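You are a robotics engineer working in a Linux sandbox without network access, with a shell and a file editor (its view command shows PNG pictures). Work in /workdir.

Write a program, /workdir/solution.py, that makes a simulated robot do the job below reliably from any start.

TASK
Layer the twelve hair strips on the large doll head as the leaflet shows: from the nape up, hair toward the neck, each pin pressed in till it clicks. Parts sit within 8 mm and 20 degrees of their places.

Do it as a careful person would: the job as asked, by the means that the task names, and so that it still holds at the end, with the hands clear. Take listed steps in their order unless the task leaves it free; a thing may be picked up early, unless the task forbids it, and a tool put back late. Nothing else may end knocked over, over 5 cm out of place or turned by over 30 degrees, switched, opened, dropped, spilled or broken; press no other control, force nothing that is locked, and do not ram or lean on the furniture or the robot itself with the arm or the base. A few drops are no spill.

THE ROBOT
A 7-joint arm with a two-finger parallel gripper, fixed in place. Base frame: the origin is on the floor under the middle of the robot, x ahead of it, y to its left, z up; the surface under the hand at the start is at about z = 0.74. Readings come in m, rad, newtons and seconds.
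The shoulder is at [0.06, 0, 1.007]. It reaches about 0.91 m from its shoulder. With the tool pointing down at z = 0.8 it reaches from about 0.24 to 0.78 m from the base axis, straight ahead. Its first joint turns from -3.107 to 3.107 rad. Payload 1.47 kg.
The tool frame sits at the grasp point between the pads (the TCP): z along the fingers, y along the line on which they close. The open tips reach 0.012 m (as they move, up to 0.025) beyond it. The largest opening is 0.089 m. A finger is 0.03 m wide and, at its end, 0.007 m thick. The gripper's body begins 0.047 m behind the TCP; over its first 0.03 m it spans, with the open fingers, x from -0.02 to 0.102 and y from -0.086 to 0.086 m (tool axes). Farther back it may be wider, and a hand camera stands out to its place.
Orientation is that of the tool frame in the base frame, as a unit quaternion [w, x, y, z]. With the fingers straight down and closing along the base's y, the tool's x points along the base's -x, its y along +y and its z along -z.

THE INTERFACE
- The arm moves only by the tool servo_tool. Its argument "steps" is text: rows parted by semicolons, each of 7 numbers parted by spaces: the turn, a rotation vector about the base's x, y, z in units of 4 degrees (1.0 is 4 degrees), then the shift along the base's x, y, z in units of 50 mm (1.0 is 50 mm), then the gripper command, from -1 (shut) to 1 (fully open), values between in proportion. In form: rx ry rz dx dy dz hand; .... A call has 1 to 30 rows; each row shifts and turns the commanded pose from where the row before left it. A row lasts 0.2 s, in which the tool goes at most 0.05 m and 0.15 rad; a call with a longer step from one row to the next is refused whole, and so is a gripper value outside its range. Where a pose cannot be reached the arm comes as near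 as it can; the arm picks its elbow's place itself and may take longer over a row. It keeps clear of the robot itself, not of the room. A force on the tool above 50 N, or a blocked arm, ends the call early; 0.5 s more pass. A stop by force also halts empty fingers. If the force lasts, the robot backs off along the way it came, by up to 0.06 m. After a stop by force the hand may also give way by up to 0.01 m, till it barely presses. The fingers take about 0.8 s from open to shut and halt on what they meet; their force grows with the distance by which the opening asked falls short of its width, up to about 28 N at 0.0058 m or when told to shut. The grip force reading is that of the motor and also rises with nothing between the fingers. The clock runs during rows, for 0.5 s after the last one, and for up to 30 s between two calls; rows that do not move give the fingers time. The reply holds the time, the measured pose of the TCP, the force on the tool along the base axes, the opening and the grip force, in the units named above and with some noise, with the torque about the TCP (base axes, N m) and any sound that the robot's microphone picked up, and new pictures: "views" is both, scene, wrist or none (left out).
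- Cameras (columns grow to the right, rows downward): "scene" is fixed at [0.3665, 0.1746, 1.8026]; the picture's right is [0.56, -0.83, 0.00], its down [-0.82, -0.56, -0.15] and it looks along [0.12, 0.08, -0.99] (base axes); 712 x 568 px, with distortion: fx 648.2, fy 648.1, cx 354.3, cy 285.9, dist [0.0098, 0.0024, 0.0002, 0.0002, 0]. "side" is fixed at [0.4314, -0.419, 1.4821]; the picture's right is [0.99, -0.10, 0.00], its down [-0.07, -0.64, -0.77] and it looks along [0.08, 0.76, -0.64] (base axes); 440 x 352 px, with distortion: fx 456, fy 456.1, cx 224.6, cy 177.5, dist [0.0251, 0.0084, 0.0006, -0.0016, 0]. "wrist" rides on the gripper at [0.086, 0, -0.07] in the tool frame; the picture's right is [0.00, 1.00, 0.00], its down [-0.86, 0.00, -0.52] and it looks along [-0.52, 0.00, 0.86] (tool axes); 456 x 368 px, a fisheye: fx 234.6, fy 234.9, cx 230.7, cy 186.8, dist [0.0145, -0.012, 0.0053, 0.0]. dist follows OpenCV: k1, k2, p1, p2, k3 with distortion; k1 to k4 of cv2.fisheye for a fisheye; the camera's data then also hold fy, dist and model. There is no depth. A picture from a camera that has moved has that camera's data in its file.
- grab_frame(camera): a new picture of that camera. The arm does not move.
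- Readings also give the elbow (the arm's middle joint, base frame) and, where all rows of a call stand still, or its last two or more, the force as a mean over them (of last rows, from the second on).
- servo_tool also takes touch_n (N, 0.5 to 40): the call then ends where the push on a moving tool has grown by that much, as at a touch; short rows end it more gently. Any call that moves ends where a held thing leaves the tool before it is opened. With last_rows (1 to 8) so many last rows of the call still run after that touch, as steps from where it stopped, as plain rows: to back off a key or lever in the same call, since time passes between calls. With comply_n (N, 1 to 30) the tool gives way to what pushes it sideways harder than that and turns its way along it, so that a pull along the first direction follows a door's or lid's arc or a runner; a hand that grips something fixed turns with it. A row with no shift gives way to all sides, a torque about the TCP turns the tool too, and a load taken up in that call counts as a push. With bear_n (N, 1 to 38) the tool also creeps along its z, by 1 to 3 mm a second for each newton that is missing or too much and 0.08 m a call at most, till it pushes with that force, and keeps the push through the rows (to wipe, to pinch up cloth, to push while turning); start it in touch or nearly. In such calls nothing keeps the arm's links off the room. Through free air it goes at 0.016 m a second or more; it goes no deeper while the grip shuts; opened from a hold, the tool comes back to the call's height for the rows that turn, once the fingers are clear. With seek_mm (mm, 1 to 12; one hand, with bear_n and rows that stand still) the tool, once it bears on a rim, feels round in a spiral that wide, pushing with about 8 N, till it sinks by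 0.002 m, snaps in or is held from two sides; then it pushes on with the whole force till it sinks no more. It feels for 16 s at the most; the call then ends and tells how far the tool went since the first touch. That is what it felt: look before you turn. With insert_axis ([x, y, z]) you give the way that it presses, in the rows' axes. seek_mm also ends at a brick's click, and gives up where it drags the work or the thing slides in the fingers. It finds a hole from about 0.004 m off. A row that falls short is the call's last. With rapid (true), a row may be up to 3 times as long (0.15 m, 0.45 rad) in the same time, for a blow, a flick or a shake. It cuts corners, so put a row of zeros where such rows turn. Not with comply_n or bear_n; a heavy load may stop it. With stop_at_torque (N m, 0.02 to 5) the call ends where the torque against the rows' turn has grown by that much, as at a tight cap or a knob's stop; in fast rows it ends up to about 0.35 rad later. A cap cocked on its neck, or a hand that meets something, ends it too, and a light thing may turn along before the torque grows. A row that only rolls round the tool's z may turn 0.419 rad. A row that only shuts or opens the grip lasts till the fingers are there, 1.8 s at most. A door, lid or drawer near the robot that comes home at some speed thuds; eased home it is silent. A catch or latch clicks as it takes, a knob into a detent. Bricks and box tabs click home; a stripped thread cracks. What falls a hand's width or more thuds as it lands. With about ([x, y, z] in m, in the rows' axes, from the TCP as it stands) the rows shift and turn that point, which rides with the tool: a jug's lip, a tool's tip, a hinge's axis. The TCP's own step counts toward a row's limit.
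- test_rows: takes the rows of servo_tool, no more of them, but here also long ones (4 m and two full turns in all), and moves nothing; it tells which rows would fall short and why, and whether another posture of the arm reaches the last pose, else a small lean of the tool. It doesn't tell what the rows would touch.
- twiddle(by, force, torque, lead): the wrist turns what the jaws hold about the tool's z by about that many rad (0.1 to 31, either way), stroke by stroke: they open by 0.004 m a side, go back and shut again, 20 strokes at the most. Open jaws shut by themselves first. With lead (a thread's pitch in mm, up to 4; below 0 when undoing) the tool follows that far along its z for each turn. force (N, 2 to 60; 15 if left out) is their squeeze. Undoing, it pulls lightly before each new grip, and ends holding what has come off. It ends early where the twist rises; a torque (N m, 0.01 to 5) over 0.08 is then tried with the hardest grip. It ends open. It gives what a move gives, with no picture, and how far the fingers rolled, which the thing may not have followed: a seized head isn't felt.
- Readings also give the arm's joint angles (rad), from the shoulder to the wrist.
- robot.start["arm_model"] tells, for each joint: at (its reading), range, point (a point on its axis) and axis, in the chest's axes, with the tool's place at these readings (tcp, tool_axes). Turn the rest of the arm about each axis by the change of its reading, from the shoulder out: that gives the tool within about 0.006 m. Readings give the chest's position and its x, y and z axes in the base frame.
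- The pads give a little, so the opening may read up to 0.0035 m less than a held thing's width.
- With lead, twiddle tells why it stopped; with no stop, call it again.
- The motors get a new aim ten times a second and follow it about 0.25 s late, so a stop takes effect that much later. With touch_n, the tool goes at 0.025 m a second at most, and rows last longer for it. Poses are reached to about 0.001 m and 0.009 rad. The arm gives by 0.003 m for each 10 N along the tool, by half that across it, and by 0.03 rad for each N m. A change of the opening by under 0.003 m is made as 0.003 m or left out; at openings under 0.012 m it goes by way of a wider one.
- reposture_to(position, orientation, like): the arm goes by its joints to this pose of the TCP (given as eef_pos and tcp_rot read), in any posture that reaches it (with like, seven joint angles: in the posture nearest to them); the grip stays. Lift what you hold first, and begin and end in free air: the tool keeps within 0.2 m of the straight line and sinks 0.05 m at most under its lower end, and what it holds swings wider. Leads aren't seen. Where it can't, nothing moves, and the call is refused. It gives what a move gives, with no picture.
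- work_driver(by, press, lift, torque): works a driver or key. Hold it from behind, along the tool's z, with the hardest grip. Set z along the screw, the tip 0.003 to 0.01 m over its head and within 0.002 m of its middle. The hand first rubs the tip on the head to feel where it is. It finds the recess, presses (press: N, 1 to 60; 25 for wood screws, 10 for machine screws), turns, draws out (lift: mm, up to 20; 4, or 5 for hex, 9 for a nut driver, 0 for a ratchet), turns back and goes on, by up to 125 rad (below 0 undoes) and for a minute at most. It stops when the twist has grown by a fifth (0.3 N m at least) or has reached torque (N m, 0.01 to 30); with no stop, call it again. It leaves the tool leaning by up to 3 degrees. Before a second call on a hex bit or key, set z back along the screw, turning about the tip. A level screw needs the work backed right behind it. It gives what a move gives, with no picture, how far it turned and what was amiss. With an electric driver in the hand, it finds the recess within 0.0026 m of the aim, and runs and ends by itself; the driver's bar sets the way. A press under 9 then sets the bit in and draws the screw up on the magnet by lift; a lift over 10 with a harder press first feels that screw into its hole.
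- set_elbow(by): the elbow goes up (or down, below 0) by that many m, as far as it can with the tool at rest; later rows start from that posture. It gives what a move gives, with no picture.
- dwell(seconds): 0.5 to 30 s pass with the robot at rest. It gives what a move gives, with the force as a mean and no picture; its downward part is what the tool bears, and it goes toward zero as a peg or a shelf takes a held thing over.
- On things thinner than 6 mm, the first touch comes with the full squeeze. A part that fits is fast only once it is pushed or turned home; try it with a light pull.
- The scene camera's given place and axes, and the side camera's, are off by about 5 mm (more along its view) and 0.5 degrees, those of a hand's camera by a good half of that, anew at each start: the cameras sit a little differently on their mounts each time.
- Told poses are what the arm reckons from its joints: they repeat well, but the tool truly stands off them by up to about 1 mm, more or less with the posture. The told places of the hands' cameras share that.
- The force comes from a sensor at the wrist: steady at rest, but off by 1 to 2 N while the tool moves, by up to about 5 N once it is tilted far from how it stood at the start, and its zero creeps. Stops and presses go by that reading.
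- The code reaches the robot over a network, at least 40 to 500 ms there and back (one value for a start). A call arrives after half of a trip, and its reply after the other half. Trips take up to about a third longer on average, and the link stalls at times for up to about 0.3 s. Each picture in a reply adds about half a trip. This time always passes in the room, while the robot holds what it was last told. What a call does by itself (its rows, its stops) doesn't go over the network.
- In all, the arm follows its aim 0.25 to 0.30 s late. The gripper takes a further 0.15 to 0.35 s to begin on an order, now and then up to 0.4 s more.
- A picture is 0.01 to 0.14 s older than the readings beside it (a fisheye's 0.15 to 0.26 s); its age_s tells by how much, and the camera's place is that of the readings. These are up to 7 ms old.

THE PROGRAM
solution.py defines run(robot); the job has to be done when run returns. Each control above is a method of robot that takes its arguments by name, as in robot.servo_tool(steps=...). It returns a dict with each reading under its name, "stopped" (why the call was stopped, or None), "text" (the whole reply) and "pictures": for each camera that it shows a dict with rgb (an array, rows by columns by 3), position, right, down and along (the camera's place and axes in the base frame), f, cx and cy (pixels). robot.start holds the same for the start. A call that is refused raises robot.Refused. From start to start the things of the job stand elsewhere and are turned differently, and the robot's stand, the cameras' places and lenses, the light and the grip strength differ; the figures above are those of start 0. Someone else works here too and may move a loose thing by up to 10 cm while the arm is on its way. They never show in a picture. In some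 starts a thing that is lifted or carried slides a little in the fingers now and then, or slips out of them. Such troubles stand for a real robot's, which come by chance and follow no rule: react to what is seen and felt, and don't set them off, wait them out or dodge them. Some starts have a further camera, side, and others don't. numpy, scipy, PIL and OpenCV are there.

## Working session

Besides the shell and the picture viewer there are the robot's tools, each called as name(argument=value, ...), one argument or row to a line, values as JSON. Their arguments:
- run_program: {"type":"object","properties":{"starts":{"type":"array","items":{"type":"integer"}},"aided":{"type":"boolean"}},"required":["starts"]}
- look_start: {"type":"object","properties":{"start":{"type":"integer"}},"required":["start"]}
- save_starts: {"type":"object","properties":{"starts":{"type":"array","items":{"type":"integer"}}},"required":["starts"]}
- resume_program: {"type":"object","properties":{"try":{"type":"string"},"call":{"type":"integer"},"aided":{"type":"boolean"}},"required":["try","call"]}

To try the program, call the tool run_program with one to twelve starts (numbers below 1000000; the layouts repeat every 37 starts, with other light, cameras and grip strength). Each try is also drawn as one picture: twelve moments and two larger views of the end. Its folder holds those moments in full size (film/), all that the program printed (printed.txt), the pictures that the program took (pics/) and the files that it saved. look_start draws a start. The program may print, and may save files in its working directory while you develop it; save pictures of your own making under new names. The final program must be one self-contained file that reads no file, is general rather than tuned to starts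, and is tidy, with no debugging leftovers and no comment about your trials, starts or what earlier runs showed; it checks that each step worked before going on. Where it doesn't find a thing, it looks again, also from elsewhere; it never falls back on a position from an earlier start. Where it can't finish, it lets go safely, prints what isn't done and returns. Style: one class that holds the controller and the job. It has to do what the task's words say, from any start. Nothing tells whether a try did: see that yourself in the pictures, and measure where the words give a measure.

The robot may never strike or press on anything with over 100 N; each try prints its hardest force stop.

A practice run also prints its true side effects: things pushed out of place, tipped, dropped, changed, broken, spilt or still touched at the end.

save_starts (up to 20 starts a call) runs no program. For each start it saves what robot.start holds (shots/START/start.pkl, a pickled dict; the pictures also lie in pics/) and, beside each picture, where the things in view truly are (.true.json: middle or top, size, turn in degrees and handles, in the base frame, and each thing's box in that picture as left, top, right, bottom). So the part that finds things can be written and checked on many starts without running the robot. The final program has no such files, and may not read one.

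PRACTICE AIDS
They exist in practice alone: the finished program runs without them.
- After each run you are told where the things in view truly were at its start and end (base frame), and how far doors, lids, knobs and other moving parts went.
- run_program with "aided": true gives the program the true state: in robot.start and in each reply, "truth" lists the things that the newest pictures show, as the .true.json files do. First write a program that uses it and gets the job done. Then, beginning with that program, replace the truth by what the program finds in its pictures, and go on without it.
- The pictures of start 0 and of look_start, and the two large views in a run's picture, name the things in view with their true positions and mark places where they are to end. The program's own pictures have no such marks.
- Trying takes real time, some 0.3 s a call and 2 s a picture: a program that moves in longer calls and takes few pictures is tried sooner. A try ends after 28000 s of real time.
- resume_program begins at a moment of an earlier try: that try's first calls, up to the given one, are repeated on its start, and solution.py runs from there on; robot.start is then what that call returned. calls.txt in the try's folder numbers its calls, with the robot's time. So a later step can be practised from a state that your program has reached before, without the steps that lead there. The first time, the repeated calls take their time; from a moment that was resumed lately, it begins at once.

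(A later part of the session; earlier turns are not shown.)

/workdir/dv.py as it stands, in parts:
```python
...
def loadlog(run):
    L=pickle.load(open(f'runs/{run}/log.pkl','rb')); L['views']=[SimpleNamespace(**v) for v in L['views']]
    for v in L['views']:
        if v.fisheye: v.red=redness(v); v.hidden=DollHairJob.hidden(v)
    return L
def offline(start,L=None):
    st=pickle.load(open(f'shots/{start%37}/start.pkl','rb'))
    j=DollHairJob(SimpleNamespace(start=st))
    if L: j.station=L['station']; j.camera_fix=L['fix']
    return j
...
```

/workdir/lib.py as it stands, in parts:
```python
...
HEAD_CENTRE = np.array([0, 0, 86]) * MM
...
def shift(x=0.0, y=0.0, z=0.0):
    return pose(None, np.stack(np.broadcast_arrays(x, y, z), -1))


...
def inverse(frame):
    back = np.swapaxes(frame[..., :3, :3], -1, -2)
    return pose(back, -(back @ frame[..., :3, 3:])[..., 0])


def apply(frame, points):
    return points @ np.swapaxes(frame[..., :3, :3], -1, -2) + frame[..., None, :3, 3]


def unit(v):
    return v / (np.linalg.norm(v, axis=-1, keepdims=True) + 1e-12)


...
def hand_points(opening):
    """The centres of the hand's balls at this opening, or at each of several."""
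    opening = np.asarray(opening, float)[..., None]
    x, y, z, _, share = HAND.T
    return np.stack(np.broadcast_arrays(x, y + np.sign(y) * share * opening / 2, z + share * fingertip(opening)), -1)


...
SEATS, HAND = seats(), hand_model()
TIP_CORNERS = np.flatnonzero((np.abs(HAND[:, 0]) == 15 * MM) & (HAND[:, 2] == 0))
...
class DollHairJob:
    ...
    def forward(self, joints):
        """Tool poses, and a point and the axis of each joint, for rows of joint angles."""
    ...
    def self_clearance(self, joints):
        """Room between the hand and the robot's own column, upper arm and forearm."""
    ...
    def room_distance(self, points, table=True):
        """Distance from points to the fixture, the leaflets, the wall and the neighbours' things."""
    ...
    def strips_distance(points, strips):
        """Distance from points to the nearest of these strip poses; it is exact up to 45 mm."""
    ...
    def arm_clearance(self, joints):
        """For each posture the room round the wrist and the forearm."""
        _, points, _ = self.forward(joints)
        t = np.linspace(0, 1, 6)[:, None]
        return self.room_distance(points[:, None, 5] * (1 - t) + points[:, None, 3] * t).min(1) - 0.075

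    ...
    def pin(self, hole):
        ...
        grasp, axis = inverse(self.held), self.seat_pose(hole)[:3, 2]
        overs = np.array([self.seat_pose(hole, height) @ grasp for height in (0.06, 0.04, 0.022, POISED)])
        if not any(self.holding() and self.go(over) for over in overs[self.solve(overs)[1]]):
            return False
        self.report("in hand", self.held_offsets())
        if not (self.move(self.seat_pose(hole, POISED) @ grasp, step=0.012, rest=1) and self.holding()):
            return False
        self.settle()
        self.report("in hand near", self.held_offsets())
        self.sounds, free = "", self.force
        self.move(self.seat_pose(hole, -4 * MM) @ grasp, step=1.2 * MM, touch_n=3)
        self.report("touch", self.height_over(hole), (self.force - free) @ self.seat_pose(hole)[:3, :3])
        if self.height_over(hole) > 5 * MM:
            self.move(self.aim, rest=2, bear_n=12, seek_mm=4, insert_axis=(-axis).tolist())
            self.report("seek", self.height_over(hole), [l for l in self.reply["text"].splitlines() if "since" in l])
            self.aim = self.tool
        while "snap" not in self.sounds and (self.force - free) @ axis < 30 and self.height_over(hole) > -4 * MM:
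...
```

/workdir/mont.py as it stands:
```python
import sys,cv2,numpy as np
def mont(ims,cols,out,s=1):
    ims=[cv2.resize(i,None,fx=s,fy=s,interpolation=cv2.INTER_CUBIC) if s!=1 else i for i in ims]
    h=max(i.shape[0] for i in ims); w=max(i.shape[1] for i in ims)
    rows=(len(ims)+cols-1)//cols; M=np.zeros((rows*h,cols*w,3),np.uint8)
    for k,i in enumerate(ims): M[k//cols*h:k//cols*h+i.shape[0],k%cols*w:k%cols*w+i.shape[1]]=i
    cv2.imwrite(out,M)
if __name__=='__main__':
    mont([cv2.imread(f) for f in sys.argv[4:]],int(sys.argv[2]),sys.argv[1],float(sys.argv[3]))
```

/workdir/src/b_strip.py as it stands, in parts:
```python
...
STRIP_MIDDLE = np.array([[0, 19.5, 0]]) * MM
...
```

```bash
cd /workdir && cat > ev.sh <<'EOF'
#!/bin/bash
# ev.sh RUN [n] : condensed events
cut -c1-${3:-140} runs/$1/notes.txt | grep -v "in hand\| inspect 2 [0-4][0-9]\.\|grip pinning 18.0mm 1[78]\| touch \| press .*snap\|push down -[012]\|it sank and bears" | sed 's/the tool went since the first touch/went/; s/(the readings are from.*//; s/the commanded pose is now the measured one//; s/mm//g' | head -${2:-90}
EOF
chmod +x ev.sh; ./ev.sh 012_start27 70; echo; ./ev.sh 012_start18 85
```

```text
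38/27 station [0.3017, 0.4605, 0.7401] 90.01
38/27 search 12 0
66/35 PIN 0 at [-49, -180, 10] hair 115 tilt 2 fails 0 hand -1,-1 cost 0.0 lean 0
123/69 PIN 1 at [-109, -71, 4] hair -92 tilt 18 fails 0 hand 25,1 cost 0.2 lean 7
189/112 PIN 2 at [196, 51, 4] hair -150 tilt 18 fails 0 hand 25,1 cost 0.2 lean 7
222/131 seek -1.0 ['went: [0.0008, 0.0011, -0.0004]']
242/144 PIN 3 at [197, 211, 4] hair 5 tilt 18 fails 0 hand 11,-1 cost 0.4 lean -7
306/184 PIN 4 at [125, 11, 4] hair 115 tilt 18 fails 0 hand 18,0 cost 0.4 lean 0
361/217 PIN 5 at [110, -58, 4] hair -111 tilt 18 fails 0 hand 32,-0 cost 1.9 lean 14
376/225 pick blocked [-0.1 0.3 -5.8] [0.5 1.5 0.4]
395/237 CARRY at [197, -27, 4] hair -12 tilt 17 fails 0 hand 5,2 cost 0.2 end skew 0
408/243 grip end 18.8 17.9
419/249 put <286.8 610.5 748.0 y120 t9> 0.0
440/263 PIN 5 at [150, 16, 4] hair -60 tilt 18 fails 0 hand 18,-0 cost 0.1 lean 0
494/295 PIN 6 at [110, -58, 4] hair -111 tilt 18 fails 1 hand 25,-1 cost 2.3 lean 7
509/303 pick blocked [-0.5 0.4 -11.2] [0.7 3.2 0.1]
532/313 CARRY at [123, 196, 7] hair -147 tilt 46 fails 0 hand -1,-1 cost 4.6 length skew 0
545/319 grip length 46.0 46.4
560/326 put <272.1 625.6 748.8 y-150 t9> -0.2
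576/337 PIN 6 at [166, 28, 4] hair 33 tilt 18 fails 0 hand 18,-0 cost 0.0 lean 0
642/376 CARRY at [35, -196, 11] hair 143 tilt 72 fails 0 hand -19,5 cost 3.3 length skew 0
655/381 grip length 46.0 46.4
671/391 put <286.6 610.7 755.7 y-30 t9> 0.2
689/403 PIN 7 at [152, 18, 4] hair 150 tilt 18 fails 0 hand 18,-0 cost 0.0 lean 0
749/443 CARRY at [110, -57, 4] hair -111 tilt 18 fails 2 hand 48,0 cost 1.1 end skew 0
764/449 grip end 18.8 17.9
776/456 put <301.2 595.1 748.5 y90 t9> 0.6
796/470 PIN 8 at [135, 1, 4] hair -90 tilt 18 fails 0 hand 18,-0 cost 0.0 lean 0
849/503 CARRY at [54, 72, 4] hair 169 tilt 18 fails 0 hand -20,2 cost 0.9 end skew 0
865/513 grip end 18.8 18.2
878/520 put <331.4 595.7 748.5 y-120 t10> 0.1
897/534 PIN 9 at [135, -30, 4] hair 57 tilt 18 fails 0 hand 39,-0 cost 1.5 lean 21
927/548    swing True [0.85, 0.66, 0.05, 0.9, 0.37, 2.08, -0.81] [0.595, 0.703, 0.557, 0.909, 0.117, 2.033, -0.661]
953/567    go failed [0.147, 0.613, 0.817] [0.357, 0.512, 0.918] [0.85, 1.196, 0.161, 0.354, 0.264, 2.07, -0.785]
953/567    go failed [0.188, 0.567, 0.816] [0.357, 0.512, 0.918] [0.85, 1.196, 0.161, 0.354, 0.264, 2.07, -0.785]
953/567    go failed [0.25, 0.554, 0.817] [0.357, 0.512, 0.918] [0.85, 1.196, 0.161, 0.354, 0.264, 2.07, -0.785]
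953/567    go failed [0.198, 0.603, 0.816] [0.357, 0.512, 0.918] [0.85, 1.196, 0.161, 0.354, 0.264, 2.07, -0.785]
953/567    go failed [0.179, 0.584, 0.816] [0.357, 0.512, 0.918] [0.85, 1.196, 0.161, 0.354, 0.264, 2.07, -0.785]
953/567    go failed [0.218, 0.584, 0.816] [0.357, 0.512, 0.918] [0.85, 1.196, 0.161, 0.354, 0.264, 2.07, -0.785]
957/568    go failed [0.302, 0.337, 0.937] [0.357, 0.512, 0.918] [0.85, 1.196, 0.161, 0.354, 0.264, 2.07, -0.785]
957/568    go failed [0.302, 0.359, 0.957] [0.357, 0.512, 0.918] [0.85, 1.196, 0.161, 0.354, 0.264, 2.07, -0.785]
957/568    go failed [0.302, 0.319, 0.914] [0.357, 0.512, 0.918] [0.85, 1.196, 0.161, 0.354, 0.264, 2.07, -0.785]
957/568    go failed [0.153, 0.413, 0.881] [0.357, 0.512, 0.918] [0.85, 1.196, 0.161, 0.354, 0.264, 2.07, -0.785]
957/568    go failed [0.131, 0.421, 0.882] [0.357, 0.512, 0.918] [0.85, 1.196, 0.161, 0.354, 0.264, 2.07, -0.785]
957/568    go failed [0.174, 0.405, 0.875] [0.357, 0.512, 0.918] [0.85, 1.196, 0.161, 0.354, 0.264, 2.07, -0.785]
957/568    go failed [0.174, 0.572, 0.895] [0.357, 0.512, 0.918] [0.85, 1.196, 0.161, 0.354, 0.264, 2.07, -0.785]
957/568    go failed [0.161, 0.595, 0.9] [0.357, 0.512, 0.918] [0.85, 1.196, 0.161, 0.354, 0.264, 2.07, -0.785]
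957/568    go failed [0.186, 0.551, 0.885] [0.357, 0.512, 0.918] [0.85, 1.196, 0.161, 0.354, 0.264, 2.07, -0.785]
957/568    go failed [0.315, 0.489, 0.959] [0.357, 0.512, 0.918] [0.85, 1.196, 0.161, 0.354, 0.264, 2.07, -0.785]
957/568    go failed [0.286, 0.492, 0.959] [0.357, 0.512, 0.918] [0.85, 1.196, 0.161, 0.354, 0.264, 2.07, -0.785]
957/568    go failed [0.315, 0.494, 0.959] [0.357, 0.512, 0.918] [0.85, 1.196, 0.161, 0.354, 0.264, 2.07, -0.785]
957/568    go failed [0.302, 0.475, 0.971] [0.357, 0.512, 0.918] [0.85, 1.196, 0.161, 0.354, 0.264, 2.07, -0.785]
957/568    go failed [0.302, 0.502, 0.97] [0.357, 0.512, 0.918] [0.85, 1.196, 0.161, 0.354, 0.264, 2.07, -0.785]
957/568    go failed [0.302, 0.449, 0.968] [0.357, 0.512, 0.918] [0.85, 1.196, 0.161, 0.354, 0.264, 2.07, -0.785]
957/568    go failed [0.288, 0.489, 0.959] [0.357, 0.512, 0.918] [0.85, 1.196, 0.161, 0.354, 0.264, 2.07, -0.785]
957/568    go failed [0.318, 0.492, 0.959] [0.357, 0.512, 0.918] [0.85, 1.196, 0.161, 0.354, 0.264, 2.07, -0.785]
957/568    go failed [0.259, 0.487, 0.955] [0.357, 0.512, 0.918] [0.85, 1.196, 0.161, 0.354, 0.264, 2.07, -0.785]
957/568    go failed [0.44, 0.572, 0.895] [0.357, 0.512, 0.918] [0.85, 1.196, 0.161, 0.354, 0.264, 2.07, -0.785]
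957/568    go failed [0.453, 0.595, 0.9] [0.357, 0.512, 0.918] [0.85, 1.196, 0.161, 0.354, 0.264, 2.07, -0.785]
957/568    go failed [0.428, 0.551, 0.885] [0.357, 0.512, 0.918] [0.85, 1.196, 0.161, 0.354, 0.264, 2.07, -0.785]
957/568    go failed [0.46, 0.413, 0.881] [0.357, 0.512, 0.918] [0.85, 1.196, 0.161, 0.354, 0.264, 2.07, -0.785]
957/568    go failed [0.482, 0.421, 0.882] [0.357, 0.512, 0.918] [0.85, 1.196, 0.161, 0.354, 0.264, 2.07, -0.785]
957/568    go failed [0.439, 0.405, 0.875] [0.357, 0.512, 0.918] [0.85, 1.196, 0.161, 0.354, 0.264, 2.07, -0.785]
957/568 search 0 10
964/569    go failed [0.302, 0.337, 0.937] [0.357, 0.512, 0.918] [0.85, 1.196, 0.161, 0.354, 0.264, 2.07, -0.785]
964/569    go failed [0.302, 0.359, 0.957] [0.357, 0.512, 0.918] [0.85, 1.196, 0.161, 0.354, 0.264, 2.07, -0.785]
964/569    go failed [0.302, 0.319, 0.914] [0.357, 0.512, 0.918] [0.85, 1.196, 0.161, 0.354, 0.264, 2.07, -0.785]
964/569    go failed [0.153, 0.413, 0.881] [0.357, 0.512, 0.918] [0.85, 1.196, 0.161, 0.354, 0.264, 2.07, -0.785]
964/569    go failed [0.131, 0.421, 0.882] [0.357, 0.512, 0.918] [0.85, 1.196, 0.161, 0.354, 0.264, 2.07, -0.785]
964/569    go failed [0.174, 0.405, 0.875] [0.357, 0.512, 0.918] [0.85, 1.196, 0.161, 0.354, 0.264, 2.07, -0.785]

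39/24 station [0.6105, 0.2463, 0.74] -0.11
39/24 search 12 0
72/33 PIN 0 at [-146, -153, 4] hair -87 tilt 18 fails 0 hand 18,-0 cost 0.0 lean 0
131/68 PIN 1 at [-38, 209, 4] hair -39 tilt 18 fails 0 hand 25,-0 cost 1.1 lean 7
198/108 PIN 2 at [97, 19, 4] hair -132 tilt 18 fails 0 hand 11,0 cost 1.5 lean -7
214/117 pick blocked [0.6 0.7 -14.8] [0.9 0.7 0.5]
232/128 PIN 2 at [152, -223, -1] hair 177 tilt 5 fails 0 hand 12,-1 cost 1.8 lean 7
289/163 PIN 3 at [96, 20, 4] hair -132 tilt 18 fails 1 hand 11,1 cost 2.1 lean -7
306/174 pick blocked [0.4 0.8 -14.1] [0.9 0.3 0.6]
324/185 CARRY at [-115, 134, 7] hair 71 tilt 46 fails 0 hand -1,1 cost 3.6 length skew 0
337/190 grip length 46.0 46.5
348/196 put <521.4 456.7 749.2 y90 t9> 0.3
373/213 PIN 3 at [-91, 214, 4] hair -3 tilt 18 fails 0 hand 18,0 cost 0.0 lean 0
433/248 CARRY at [81, -59, 4] hair -48 tilt 18 fails 0 hand -25,-0 cost 0.2 end skew 0
444/254 grip end 18.8 17.9
446/255    go failed [0.73, 0.162, 0.807] [0.681, 0.199, 0.791] [0.14, 1.075, 0.08, 0.913, 0.312, 1.398, 0.93]
446/255    go failed [0.751, 0.213, 0.807] [0.681, 0.199, 0.791] [0.14, 1.075, 0.08, 0.913, 0.312, 1.398, 0.93]
446/255    go failed [0.512, 0.456, 0.807] [0.681, 0.199, 0.791] [0.14, 1.075, 0.08, 0.913, 0.312, 1.398, 0.93]
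446/255    go failed [0.758, 0.222, 0.807] [0.681, 0.199, 0.791] [0.14, 1.075, 0.08, 0.913, 0.312, 1.398, 0.93]
446/255    go failed [0.746, 0.24, 0.807] [0.681, 0.199, 0.791] [0.14, 1.075, 0.08, 0.913, 0.312, 1.398, 0.93]
446/255    go failed [0.485, 0.444, 0.807] [0.681, 0.199, 0.791] [0.14, 1.075, 0.08, 0.913, 0.312, 1.398, 0.93]
446/255    go failed [0.758, 0.252, 0.807] [0.681, 0.199, 0.791] [0.14, 1.075, 0.08, 0.913, 0.312, 1.398, 0.93]
454/258 put <730.2 186.3 747.5 y30 t9> -0.2
474/270 PIN 4 at [119, -58, 4] hair -60 tilt 18 fails 0 hand 18,-1 cost 1.3 lean 0
543/313 CARRY at [-122, -56, 7] hair 25 tilt 47 fails 0 hand 24,1 cost 3.9 length skew 0
560/323 grip length 46.0 46.5
567/326    STOP the force on the tool passed its limit at 55 N 
567/326    swing False [0.11, 0.4, 0.07, 1.83, 0.46, 0.91, -0.36] [0.105, 0.367, 0.082, 1.916, 0.449, 0.941, -0.567]
567/326    go failed [0.711, 0.177, 0.802] [0.568, 0.166, 0.859] [0.105, 0.367, 0.082, 1.916, 0.449, 0.941, -0.567]
587/338 put <520.9 456.2 749.3 y-90 t9> -0.0
602/350 PIN 5 at [-89, 212, 4] hair -177 tilt 18 fails 0 hand 18,-1 cost 0.1 lean 0
666/389 PUSH at [14, 93, 7] hair 144 tilt 47 fails 0 hand -28,24 cost -1.1 z1 [105.0, 0.0]
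688/398 push down -3.6
692/400 pushed [37.2 0.2 -0.0] [-2.0 0.2 1.0]
703/408     heard: pop
717/418 PIN 6 at [-127, 44, 9] hair -30 tilt 6 fails 0 hand 4,5 cost 0.0 lean 0
774/455    go failed [0.751, 0.217, 0.788] [0.642, 0.195, 0.929] [0.093, 0.607, 0.08, 1.356, 0.459, 1.318, -0.185]
787/460 CARRY at [180, 39, 4] hair 128 tilt 18 fails 0 hand 18,-14 cost 2.0 end skew 14
803/466 grip end 19.8 18.9
815/472 put <715.8 185.8 747.8 y-90 t9> 0.2
837/486 PIN 7 at [106, -58, 4] hair 180 tilt 18 fails 0 hand 18,1 cost 0.3 lean 0
918/536 PUSH at [181, -87, 7] hair -104 tilt 47 fails 0 hand 14,-14 cost -5.5 z1 [-82.0, 22.0]
937/542 push down -3.6
943/544 pushed [-81.2 21.2 0.3] [-1.4 -0.4 0.3]
962/556 CARRY at [101, -57, 11] hair -118 tilt 173 fails 0 hand -0,7 cost 11.4 length skew 0
977/562 grip length 46.0 8.0
995/572 put <505.7 456.6 762.0 y134 t119> 0.3
1025/588 CARRY at [-103, 196, 14] hair -129 tilt 159 fails 0 hand -11,10 cost 10.3 length skew 0
1040/595 grip length 46.0 46.5
1048/599    STOP stopped in row 2: the force on the tool passed its limit at 51 N 
1050/600    swing False [0.71, 0.75, -0.1, 1.29, -0.42, 1.19, 1.69] [0.735, 0.747, -0.106, 1.255, -0.407, 1.204, 1.688]
1050/600    go failed [0.778, 0.272, 0.8] [0.628, 0.325, 0.885] [0.735, 0.747, -0.106, 1.255, -0.407, 1.204, 1.688]
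1059/605    swing False [0.29, 0.84, 0.05, 1.15, 0.38, 1.28, -0.13] [0.297, 0.822, 0.099, 1.126, 0.387, 1.276, -0.117]
1059/605    go failed [0.712, 0.17, 0.8] [0.644, 0.32, 0.885] [0.297, 0.822, 0.099, 1.126, 0.387, 1.276, -0.117]
1072/612 put <745.6 215.8 760.7 y160 t90> -0.3
1101/623 PUSH at [131, -8, 11] hair -4 tilt 173 fails 0 hand 0,-14 cost -2.0 z1 [-19.0, -72.0]
1122/631 push down -3.5
1128/633 pushed [-19.4 -72.5 -0.6] [-1.5 -0.3 0.5]
1150/647 CARRY at [108, -65, 11] hair -52 tilt 173 fails 0 hand -0,2 cost 13.7 hair skew 0
1164/653 grip hair 28.0 28.1
1174/657 put <730.9 185.7 757.5 y180 t160> -0.3
1197/671 CARRY at [120, -55, 11] hair -90 tilt 173 fails 0 hand 0,7 cost 11.4 length skew 0
1212/677 grip length 46.0 8.0
1231/687 put <505.4 457.2 762.5 y134 t119> 0.7
1262/705 CARRY at [-103, 195, 14] hair -126 tilt 158 fails 0 hand -0,10 cost 11.5 length skew 14
1276/712 grip length 47.0 44.4
1277/713    STOP stopped in row 3: the held thing left the tool;  [-1.7 -0.2 -0.5] 26.0
1336/754 search 4 8
1346/758    STOP the force on the tool passed its limit at 50 N 
1346/758    swing False [0.5, 0.41, 0.02, 1.72, 0.06, 1.07, 1.37] [0.41, 0.319, 0.005, 1.808, -0.065, 1.07, 1.464]
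1346/758    go failed [0.439, 0.476, 0.821] [0.555, 0.206, 0.904] [0.41, 0.319, 0.005, 1.808, -0.065, 1.07, 1.464]
1373/774 CARRY at [-120, 200, 11] hair -99 tilt 173 fails 0 hand 0,7 cost 11.4 length skew 0
1385/779 grip length 46.0 8.0
1401/789 put <506.6 457.4 762.8 y134 t119> 0.9
1432/806 inspect 2 52.4 <508.5 441.6 754.6 y153 t157> <506.6 457.4 762.8 y134 t119>
1442/812 inspect 3 48.2 <508.3 441.4 754.5 y152 t157> <506.6 457.4 762.8 y134 t119>
1442/812 CARRY at [-103, 195, 15] hair -122 tilt 157 fails 0 hand 1,10 cost 11.3 length skew 14
1460/821 grip length 47.0 43.9
1461/822    STOP stopped in row 3: the held thing left the tool;  [-1.6 -0.7 0.1] 28.1
1507/853 search 4 8
1524/857    STOP the force on the tool passed its limit at 59 N 
1524/857    swing False [0.56, 0.41, -0.04, 1.7, -0.27, 1.09, 0.22] [0.536, 0.382, -0.08, 1.71, -0.288, 1.134, 0.311]
1524/857    go failed [0.527, 0.396, 0.821] [0.58, 0.195, 0.913] [0.536, 0.382, -0.08, 1.71, -0.288, 1.134, 0.311]
1543/868 CARRY at [-113, 201, 11] hair -71 tilt 174 fails 0 hand -6,-1 cost 13.2 end skew 0
1558/876 grip end 24.3 19.6
```

```bash
cd /workdir && ./ev.sh 012_start28 400 | grep -v "go failed" | head -75; echo;  ./ev.sh 012_start11 400 | grep -v "go failed" | head -60; head -5 runs/012_start27/calls.txt | cut -c1-300
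```

```text
32/22 station [0.4684, 0.2533, 0.7398] 44.99
32/22 search 12 0
65/35 PIN 0 at [-139, 184, 4] hair -109 tilt 18 fails 0 hand 18,-1 cost 0.0 lean 0
121/69 PIN 1 at [-93, -83, 4] hair -83 tilt 18 fails 0 hand 25,-1 cost 0.7 lean 7
179/103 PIN 2 at [127, -64, 4] hair 39 tilt 18 fails 0 hand 25,0 cost 0.2 lean 7
235/138 PIN 3 at [200, 57, 4] hair 115 tilt 18 fails 0 hand 18,-0 cost 0.0 lean 0
293/176 PIN 4 at [155, 216, 4] hair -2 tilt 18 fails 0 hand 18,0 cost 0.1 lean 0
352/213 PIN 5 at [205, -83, 4] hair 89 tilt 18 fails 0 hand 32,-0 cost 1.4 lean 14
406/249 CARRY at [102, 7, 4] hair -86 tilt 18 fails 0 hand 50,0 cost 1.8 end skew 0
423/259 grip end 18.0 18.4
430/262    STOP the force on the tool passed its limit at 50 N 
430/262    swing False [0.65, 0.66, 0.0, 1.52, -0.08, 1.39, 0.02] [0.81, 0.452, -0.038, 1.937, -0.532, 0.689, 1.456]
438/267 put <585.2 327.8 748.0 y45 t9> 0.0
460/280 PIN 6 at [136, -28, 4] hair -89 tilt 18 fails 0 hand 18,0 cost 0.0 lean 0
517/315 CARRY at [133, 98, 8] hair 170 tilt 46 fails 0 hand 22,1 cost 2.7 length skew 0
532/322 grip length 46.0 46.4
545/330 put <606.3 306.3 748.4 y-75 t12> -0.2
564/343 PIN 7 at [136, -59, 4] hair 149 tilt 18 fails 0 hand 18,1 cost 0.0 lean 0
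622/379 PUSH at [62, 88, 4] hair -148 tilt 18 fails 0 hand -14,0 cost -2.4 z1 [120.0, 0.0]
639/385 pushed [9.2 9.7 0.2] [-0.1 0.7 0.3]
652/394 CARRY at [69, 87, 4] hair -151 tilt 18 fails 0 hand 10,-13 cost 4.7 end skew 14
664/400 grip end 19.6 18.8
676/406 put <521.6 391.3 747.6 y105 t9> -0.1
693/418 PIN 8 at [135, 59, 4] hair -32 tilt 18 fails 0 hand 18,-0 cost 0.0 lean 0
712/429    STOP the held thing left the tool;  [-0.4 1.3 2.5] 0.0
712/429    swing False [0.78, 0.55, 0.01, 1.38, -0.17, 1.49, -1.16] [0.658, 0.592, 0.047, 1.518, 0.031, 1.159, -2.22]
751/459 search 4 8
777/472 PUSH at [-56, 85, 11] hair 159 tilt 173 fails 0 hand -28,0 cost -2.9 z1 [-87.0, -23.0]
797/479 pushed [-46.0 -78.6 -0.5] [0.0 0.6 0.6]
815/486    STOP the force on the tool passed its limit at 54 N 
815/486    swing False [0.69, 0.2, -0.04, 2.07, -0.32, 0.93, 0.92] [0.771, 0.04, 0.049, 2.299, -0.424, 0.92, 0.188]
831/500 PUSH at [-2, -94, 4] hair 10 tilt 17 fails 0 hand -28,-12 cost -2.1 z1 [116.0, 31.0]
857/509 pushed [60.1 0.1 -0.2] [30.0 0.4 0.5]
874/520 PUSH at [77, -93, 4] hair -6 tilt 18 fails 0 hand -28,0 cost -2.5 z1 [92.0, 25.0]
900/530 pushed [48.0 81.0 0.0] [-0.2 0.6 0.4]
915/541 CARRY at [160, -89, 3] hair -18 tilt 19 fails 0 hand 4,-1 cost 0.5 end skew 0
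929/549 grip end 18.8 18.1
938/553 put <564.0 390.3 747.3 y105 t9> -0.2
953/563 PIN 8 at [164, 30, 4] hair -31 tilt 18 fails 0 hand 18,-0 cost 0.0 lean 0
1005/597 CARRY at [-76, 144, 15] hair 91 tilt 5 fails 0 hand 0,-5 cost 1.4 end skew 0
1017/604    STOP stopped in row 1: the held thing left the tool;  [0.2 0.1 2.2] 0.0
1017/604 grip end 18.4 0.0
1038/620 CARRY at [-130, 74, 11] hair 107 tilt 172 fails 0 hand 60,-2 cost 13.1 hair skew 0
1055/626 grip hair 28.0 27.6
1070/634 put <543.0 369.6 763.0 y75 t85> -0.5
1087/644 CARRY at [120, 54, 11] hair 123 tilt 173 fails 0 hand -7,-7 cost 12.4 length skew 0
1096/648 grip length 46.0 8.7
1112/657 put <521.4 390.8 765.0 y-28 t112> 3.9
1133/674 CARRY at [145, 41, 11] hair -22 tilt 172 fails 0 hand -1,8 cost 11.5 length skew 0
1145/680 grip length 46.0 13.1
1158/685    swing True [1.0, 0.67, -0.14, 1.84, -1.58, 0.8, 2.57] [1.827, 1.21, -1.143, 1.963, -0.204, 0.155, 1.838]
1162/688 put <564.0 369.4 767.6 y150 t119> 5.7
1175/697    STOP stopped in row 2: the arm was blocked (hand on something outside);  [0.0 0.3 0.
1176/698    swing False [1.25, 0.83, -0.59, 1.68, 0.03, 0.8, 1.38] [1.237, 0.808, -0.59, 1.667, 0.005, 0.805, 1.395]
1191/709 CARRY at [158, -1, 11] hair -123 tilt 172 fails 0 hand -2,7 cost 11.5 length skew 0
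1201/713 grip length 46.0 8.4
1214/719 put <564.0 369.8 764.1 y150 t120> 2.6
1233/732 CARRY at [151, -11, 11] hair -148 tilt 172 fails 0 hand -2,8 cost 11.5 length skew 0
1247/738 grip length 46.0 8.0
1262/746 put <564.8 370.3 762.7 y150 t119> 1.2
1284/762 CARRY at [151, -10, 11] hair -142 tilt 173 fails 0 hand -1,7 cost 11.4 length skew 0
1298/769    STOP stopped in row 1: the held thing left the tool;  [0.4 0.4 -60.0] 8.0
1298/769 grip length 46.0 8.0
1309/775 put <564.3 369.4 762.3 y149 t120> 0.8
1333/793 CARRY at [145, -5, 12] hair -146 tilt 172 fails 0 hand -3,8 cost 11.6 length skew 0
1349/801 grip length 46.0 8.4
1360/807 put <564.9 370.2 768.5 y149 t119> 6.9
1378/819 CARRY at [153, -7, 11] hair -127 tilt 172 fails 0 hand -2,8 cost 11.5 length skew 0
1394/827 grip length 46.0 8.0
1406/834 put <564.9 371.2 770.2 y150 t119> 8.7
1422/845 CARRY at [147, -6, 12] hair -145 tilt 172 fails 0 hand -4,-8 cost 11.5 length skew 0
1434/851 grip length 46.0 8.0
1449/858 put <521.2 391.0 764.4 y-28 t112> 3.3
1468/872 CARRY at [144, 34, 11] hair -2 tilt 172 fails 0 hand -1,8 cost 12.5 length skew 0
1480/878 grip length 46.0 8.0

37/25 station [0.4524, 0.4099, 0.7399] 89.99
37/25 search 12 0
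66/33 PIN 0 at [-119, -140, 11] hair -11 tilt 2 fails 0 hand -1,2 cost 0.0 lean 0
132/70 PIN 1 at [29, -222, 4] hair 73 tilt 18 fails 0 hand 24,-2 cost 0.2 lean 7
178/86 seek -0.3 ['went: [-0.0009, 0.0033, -0.0036]']
207/103 PIN 2 at [120, -59, 4] hair 78 tilt 18 fails 0 hand 17,-2 cost 0.2 lean 0
268/140 CARRY at [-124, 43, 9] hair -41 tilt 6 fails 0 hand 57,5 cost 1.2 end skew 0
284/147 grip end 18.8 18.5
295/153    STOP the force on the tool passed its limit at 62 N 
295/153    swing False [0.95, 0.44, -0.09, 2.38, -0.24, 0.26, 1.33] [1.415, 0.337, -0.431, 2.733, 0.473, -0.454, 0.112]
302/156    swing True [0.97, -0.26, 0.01, 2.79, 1.95, 0.49, -2.39] [2.241, -0.826, -1.363, 2.983, 0.436, -0.354, -1.363]
312/162 put <243.0 378.8 748.0 y180 t9> 0.3
334/173 PIN 3 at [-31, 211, 4] hair 0 tilt 18 fails 0 hand 18,-1 cost 0.0 lean 0
398/211 PIN 4 at [181, 67, 4] hair 2 tilt 17 fails 0 hand 10,-1 cost 0.3 lean -7
453/245 CARRY at [199, 217, 11] hair -1 tilt 172 fails 0 hand 2,8 cost 11.5 length skew 0
470/254 grip length 46.0 9.1
488/263 put <392.6 574.6 761.4 y165 t120> -0.3
503/272 CARRY at [159, 32, 12] hair -158 tilt 171 fails 0 hand -4,-8 cost 11.3 length skew 0
516/278 grip length 46.0 8.8
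539/293 put <408.1 575.0 764.6 y77 t112> 3.1
561/307 inspect 2 51.2 <417.4 602.6 751.6 y42 t171> <408.1 575.0 764.6 y77 t112>
569/310 inspect 3 44.2 <416.5 602.4 751.8 y41 t171> <408.1 575.0 764.6 y77 t112>
569/310 CARRY at [192, 36, 12] hair 42 tilt 171 fails 0 hand -3,-8 cost 11.3 length skew 0
581/315 grip length 46.0 8.0
592/322    swing False [1.11, 0.84, -0.02, 1.46, 0.2, 0.33, 0.02] [1.089, 0.833, -0.016, 1.473, 0.168, 0.325, 0.042]
603/328 put <407.3 559.5 762.3 y47 t112> 1.1
626/343 inspect 2 56.2 <423.8 581.0 751.6 y14 t171> <407.3 559.5 762.3 y47 t112>
634/346 inspect 3 45.3 <423.0 581.0 751.6 y14 t171> <407.3 559.5 762.3 y47 t112>
634/346 CARRY at [171, 29, 12] hair 14 tilt 171 fails 0 hand -4,-8 cost 11.5 length skew 0
651/356 grip length 46.0 8.0
671/369 put <407.9 575.0 763.6 y76 t112> 2.4
691/381 CARRY at [186, 45, 12] hair 51 tilt 172 fails 0 hand -5,8 cost 11.9 length skew 0
702/385 grip length 46.0 8.4
720/392 put <392.8 575.4 764.2 y164 t112> 2.9
740/404 CARRY at [155, 38, 12] hair -168 tilt 171 fails 0 hand -4,-8 cost 11.3 length skew 0
756/413 grip length 46.0 13.3
780/428 put <406.9 575.1 767.9 y78 t112> 6.3
800/440 inspect 2 53.5 <419.4 591.0 751.5 y19 t172> <406.9 575.1 767.9 y78 t112>
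811/445 inspect 3 45.4 <418.6 590.9 751.7 y19 t171> <406.9 575.1 767.9 y78 t112>
811/445 CARRY at [181, 34, 12] hair 19 tilt 171 fails 0 hand -4,-8 cost 11.4 length skew 0
825/453 grip length 46.0 8.0
844/465 put <407.9 575.0 766.2 y77 t112> 4.9
866/478 CARRY at [185, 45, 12] hair 52 tilt 171 fails 0 hand -4,-8 cost 11.6 length skew 0
884/486 grip length 46.0 8.4
905/498 put <407.7 575.2 763.8 y77 t112> 2.4
922/508 CARRY at [189, 42, 12] hair 50 tilt 171 fails 0 hand 2,8 cost 11.6 length skew 0
935/514 grip length 46.0 8.4
961/527 put <393.0 575.0 763.5 y164 t120> 1.8
981/539 CARRY at [158, 37, 12] hair -157 tilt 171 fails 0 hand -4,-8 cost 11.3 length skew 0
997/547 grip length 46.0 8.0
1022/561 put <407.1 575.2 763.0 y77 t112> 1.8
1046/576 CARRY at [190, 44, 12] hair 50 tilt 171 fails 0 hand -5,8 cost 12.0 length skew 0
1057/582 grip length 46.0 8.4
1074/589 put <392.7 575.1 763.6 y163 t112> 2.3
1092/600 CARRY at [156, 38, 12] hair -162 tilt 171 fails 0 hand -4,-8 cost 11.5 length skew 0
1106/608 grip length 46.0 8.4
1129/621 put <407.6 575.5 763.7 y77 t112> 2.3
1153/637 CARRY at [194, 39, 12] hair 41 tilt 171 fails 0 hand 2,8 cost 11.6 length skew 0
1163/641 grip length 46.0 8.4
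1182/650 put <392.8 575.3 767.7 y165 t119> 6.0
1 2.7 s servo_tool
2 5.7 s reposture_to
3 6.8 s servo_tool
4 8.0 s servo_tool
5 9.1 s servo_tool
```

```bash
cd /workdir && cat > t26.py <<'EOF'
from dv import *
import re
def parts(j,tool,op,seated):
    P=apply(tool,hand_points(op)); strips=[j.station@SEATS[k] for k in seated]
    d=np.minimum(j.room_distance(P),j.strips_distance(P,strips))-HAND[:,3]
    o=np.argsort(d)[:3]
    return [((HAND[k,:4]*1e3).round().astype(int).tolist(),round(d[k]*1e3,1)) for k in o]
for run in ['012_start10','012_start18','012_start28','012_start11']:
    L=loadlog(run); j=offline(int(run.split('start')[1]),L)
    lines=open(f'runs/{run}/notes.txt').read().splitlines(); full={int(l.split()[0]):l for l in open(f'runs/{run}/full.txt')}
    for a,b in zip(lines,lines[1:]+['']):
        if 'swing False' in a:
            call=int(a.split()[0].split('/')[1]); t,q=[np.array(eval(x)) for x in re.findall(r'\[[^\]]*\]',a)]
            st=[s for s in L['states'] if s['call']<=call][-1]
            Tq,Tt=j.forward(np.array([q,t]))[0]
            print(run,call,'at',parts(j,Tq,0.02,st['seated'])[:2],'arm %.0f'%(j.arm_clearance(q[None])[0]*1e3),'target',parts(j,Tt,0.02,st['seated'])[0],'arm %.0f'%(j.arm_clearance(t[None])[0]*1e3), 'self %.0f'%(j.self_clearance(q[None])[0]*1e3))
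print()
for run in ['012_start27','012_start18']:
    L=loadlog(run); j=offline(int(run.split('start')[1]),L)
    for a in open(f'runs/{run}/notes.txt'):
        if 'pick blocked' in a:
            call=int(a.split()[0].split('/')[1]); off=np.array([float(x) for x in re.findall(r'(-?[\d.]+)mm',a.split(']')[0])])*1e-3
            st=[s for s in L['states'] if s['call']<=call][-1]; T=st['plan']@shift(*off)
            c=apply(inverse(T),apply(j.station,HEAD_CENTRE[None]))[0]
            print(run,call,off*1e3,parts(j,T,0.028,st['seated']),'head centre in tool',(c*1e3).round(1), 'nearest surface',((c-unit(c-np.array([-0.02,0,-0.1]))*0.065)*1e3).round())
EOF
OMP_NUM_THREADS=1 python t26.py; grep -B3 -A2 "^22[45] " runs/012_start27/full.txt | cut -c1-150
```

```text
012_start10 617 at [([-9, -7, 0, 0], np.float64(-2.7)), ([-9, 0, 0, 0], np.float64(-1.0))] arm 216 target ([-15, -7, 0, 0], np.float64(3.3)) arm 199 self 110
012_start18 326 at [([15, -7, 0, 0], np.float64(1.1)), ([15, 0, 0, 0], np.float64(3.4))] arm 191 target ([15, -7, 0, 0], np.float64(-3.1)) arm 196 self 110
012_start18 600 at [([15, 7, 0, 0], np.float64(3.8)), ([9, 7, 0, 0], np.float64(4.3))] arm 185 target ([9, 7, 0, 0], np.float64(-17.6)) arm 167 self 110
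012_start18 605 at [([-15, 13, -14, 0], np.float64(4.4)), ([-15, 18, -25, 0], np.float64(5.1))] arm 152 target ([-15, 10, -6, 0], np.float64(-29.9)) arm 136 self 110
012_start18 758 at [([3, 0, 0, 0], np.float64(-2.1)), ([9, 0, 0, 0], np.float64(-1.2))] arm 213 target ([15, -13, -14, 0], np.float64(-1.4)) arm 195 self 110
012_start18 857 at [([15, -13, -14, 0], np.float64(-1.8)), ([15, 0, 0, 0], np.float64(-1.4))] arm 209 target ([15, 0, 0, 0], np.float64(-10.2)) arm 201 self 110
012_start18 1037 at [([15, 7, 0, 0], np.float64(3.3)), ([9, 7, 0, 0], np.float64(3.9))] arm 185 target ([9, 7, 0, 0], np.float64(-20.8)) arm 165 self 110
012_start18 1314 at [([-15, 0, 0, 0], np.float64(-2.2)), ([-15, -10, -6, 0], np.float64(-1.9))] arm 215 target ([-3, -7, 0, 0], np.float64(-4.5)) arm 206 self 110
012_start28 262 at [([0, 26, -61, 17], np.float64(1.3)), ([0, 14, -47, 17], np.float64(8.1))] arm 108 target ([-15, 13, -14, 0], np.float64(-44.8)) arm 121 self 110
012_start28 429 at [([0, -26, -61, 17], np.float64(40.7)), ([0, -14, -47, 17], np.float64(42.6))] arm 160 target ([-15, -7, 0, 0], np.float64(52.8)) arm 240 self 96
012_start28 486 at [([15, 7, 0, 0], np.float64(-8.8)), ([15, 10, -6, 0], np.float64(-6.2))] arm 191 target ([-15, 0, 0, 0], np.float64(-39.9)) arm 166 self 110
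012_start28 698 at [([-15, -7, 0, 0], np.float64(-0.5)), ([-15, 0, 0, 0], np.float64(0.2))] arm 76 target ([-15, -7, 0, 0], np.float64(-16.6)) arm 67 self 110
012_start28 1107 at [([-17, 43, -50, 4], np.float64(31.0)), ([0, 26, -61, 17], np.float64(32.3))] arm 92 target ([0, 34, -76, 16], np.float64(36.8)) arm 78 self 110
012_start28 1152 at [([0, -26, -61, 17], np.float64(36.4)), ([-17, -43, -50, 4], np.float64(36.9))] arm 101 target ([90, 0, -77, 24], np.float64(29.6)) arm 146 self 110
012_start11 153 at [([-15, -7, 0, 0], np.float64(10.0)), ([-15, 0, 0, 0], np.float64(10.1))] arm 123 target ([-15, 7, 0, 0], np.float64(-58.1)) arm 108 self 110
012_start11 322 at [([15, -7, 0, 0], np.float64(-6.0)), ([9, -7, 0, 0], np.float64(-3.8))] arm 86 target ([15, -7, 0, 0], np.float64(-13.2)) arm 93 self 110
012_start11 1435 at [([15, -7, 0, 0], np.float64(-3.6)), ([9, -7, 0, 0], np.float64(-1.5))] arm 88 target ([15, -7, 0, 0], np.float64(-2.1)) arm 84 self 110

012_start27 225 [-0.1  0.3 -5.8] [([0, -26, -61, 17], np.float64(5.5)), ([0, -34, -76, 16], np.float64(9.8)), ([17, -43, -50, 4], np.float64(14.2))] head centre in tool [  22.  -124.6  -34.6] nearest surface [  3. -69. -64.]
012_start27 303 [ -0.5   0.4 -11.2] [([0, -26, -61, 17], np.float64(4.8)), ([0, -34, -76, 16], np.float64(10.0)), ([17, -43, -50, 4], np.float64(15.4))] head centre in tool [  15.  -125.4  -31.6] nearest surface [ -0. -70. -62.]
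012_start18 117 [  0.6   0.7 -14.8] [([-17, -43, -50, 4], np.float64(9.3)), ([0, -30, -66, 22], np.float64(11.8)), ([0, -23, -96, 31], np.float64(13.2))] head centre in tool [-93.5 -59.1 -52.9] nearest surface [-48. -23. -82.]
012_start18 174 [  0.4   0.8 -14.1] [([-17, -43, -50, 4], np.float64(8.6)), ([0, -30, -66, 22], np.float64(11.0)), ([0, -23, -96, 31], np.float64(12.2))] head centre in tool [-92.9 -58.7 -53.7] nearest surface [-48. -22. -82.]
012_start18 1355 [ 0.5  0.4 -6.4] [([-17, -43, -50, 4], np.float64(7.1)), ([0, -30, -66, 22], np.float64(9.8)), ([15, -7, 0, 0], np.float64(10.3))] head centre in tool [-91.4 -59.1 -52.6] nearest surface [-47. -22. -82.]
221 370.2 [0.3705 0.5976 0.8316] [-0.2  0.8  0.5] 0.025 
222 371.4 [0.3708 0.5968 0.8306] [-0.6  0.6  0.1] 0.025 
223 372.9 [0.3577 0.5715 0.8032] [-0.1  0.4  0.6] 0.025 
224 375.1 [0.3474 0.5762 0.7845] [-0.2  2.2 -0.1] 0.025 stopped in row 7: the force on the tool changed by as much a
225 376.4 [0.3473 0.5762 0.7843] [0.5 1.5 0.4] 0.025 stopped in row 3: the force on the tool changed by as much a
226 377.5 [0.3586 0.5714 0.8043] [-0.9  0.6  0.5] 0.025 
227 378.7 [0.3583 0.5721 0.8033] [-0.6  0.9  0.8] 0.025 
```

```bash
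cd /workdir && cat > t27.py <<'EOF'
from dv import *
def show(run,call,w):
    L=loadlog(run); st=[s for s in L['states'] if s['call']<=call][-1]; T=st['plan']
    s=min(st['loose'],key=lambda s:np.linalg.norm(apply(s['frame'],STRIP_MIDDLE)[0]-T[:3,3]))
    P=apply(inverse(s['frame'])@T,hand_points(w)[TIP_CORNERS])*1e3
    print(run,call,P[[0,1,4,5]].round(1).tolist())
show('012_start28',597,0.018); show('012_start1',264,0.028); show('012_start1',564,0.046); show('012_start18',705,0.046)
EOF
OMP_NUM_THREADS=1 python t27.py; sed -n '154,157p' runs/012_start11/calls.txt;  sed -n '683,686p' runs/012_start28/calls.txt; sed -n '546,549p' runs/012_start27/calls.txt; cat runs/012_*/notes.txt | grep -A1 "in hand near" | grep -v "^--" | sed 's/^[0-9/]* //; s/in hand near//; s/touch \([^ ]*\) .*/\1;/; s/mm//g' | tr '\n' ' '
```

```text
012_start28 597 [[9.2, -27.0, 5.0], [9.2, 3.0, 5.0], [-8.8, -27.0, 5.0], [-8.8, 3.0, 5.0]]
012_start1 264 [[7.7, 5.0, 5.3], [15.0, 34.1, 5.3], [-19.5, 11.8, 5.3], [-12.2, 40.9, 5.3]]
012_start1 564 [[-15.0, 42.5, 3.7], [15.0, 42.5, 3.7], [-15.0, -3.5, 3.7], [15.0, -3.5, 3.7]]
012_start18 705 [[-18.2, 37.3, -1.5], [8.7, 44.5, 9.6], [-8.0, -7.4, 2.8], [18.9, -0.1, 13.9]]
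154 296.8 s servo_tool
155 298.4 s reposture_to
156 301.8 s servo_tool
157 305.1 s reposture_to
683 1155.5 s servo_tool
684 1156.6 s servo_tool
685 1157.7 s servo_tool
686 1158.8 s servo_tool
546 918.5 s servo_tool
547 919.6 s servo_tool
548 927.3 s servo_tool
549 928.8 s reposture_to
 [0.9 0.7] 4.2;  [0.5 -2.2] 0.7;  [1.0 0.9] 4.1;  [-0.2 0.5] 2.4;  [-0.7 1.2] 6.3;  [0.0 0.2] 0.5;  [0.2 2.5] 1.0;  [0.9 2.8] 1.3;  [1.4 2.6] 3.1;  [-0.4 2.0] 1.3;  [0.2 1.8] 6.1;  [1.3 -0.3] 5.4;  [1.3 0.5] 5.4;  [1.8 1.5] 3.0;  [0.5 0.8] 0.3;  [1.3 0.1] -0.3;  [0.6 3.6] 0.1;  [1.0 3.1] 3.8;  [2.0 4.1] 4.9;  [1.7 2.8] -0.5;  [1.7 2.8] -0.2;  [2.2 2.8] 12.5;  [-0.3 -0.1] 1.1;  [1.7 0.1] 6.0;  [0.3 0.1] 4.5;  [0.5 0.1] 0.2;  [0.5 1.1] 0.2;  [1.1 0.4] 4.7;  [1.0 -0.1] 4.6;  [1.8 0.7] 2.6;  [0.3 0.4] 0.9;  [1.3 1.4] 1.9;  [0.9 1.2] -0.0;  [0.9 4.3] 3.3;  [0.9 2.0] 3.5;  [1.3 2.0] 5.5;  [1.8 3.3] 6.0;  [1.5 2.5] 4.5;  [0.1 1.4] 1.2;  [1.5 -0.7] 4.0;  [1.5 0.3] 5.6;  [0.7 0.6] 0.7;  [0.7 0.4] 0.2;  [0.7 0.4] 3.8;  [0.5 1.9] 4.7;  [0.7 2.2] 0.5;  [1.4 2.7] -0.7;  [0.2 1.4] 0.7;  [0.9 0.6] 2.3;  [0.8 -1.0] 0.6;  [0.6 -0.4] 0.0;  [0.7 0.1] 1.7;  [-0.3 0.1] 0.4;  [0.5 -0.5] 4.3;  [0.7 2.4] 0.0;  [1.8 3.7] 3.7;  [1.2 3.2] -0.4; 
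```

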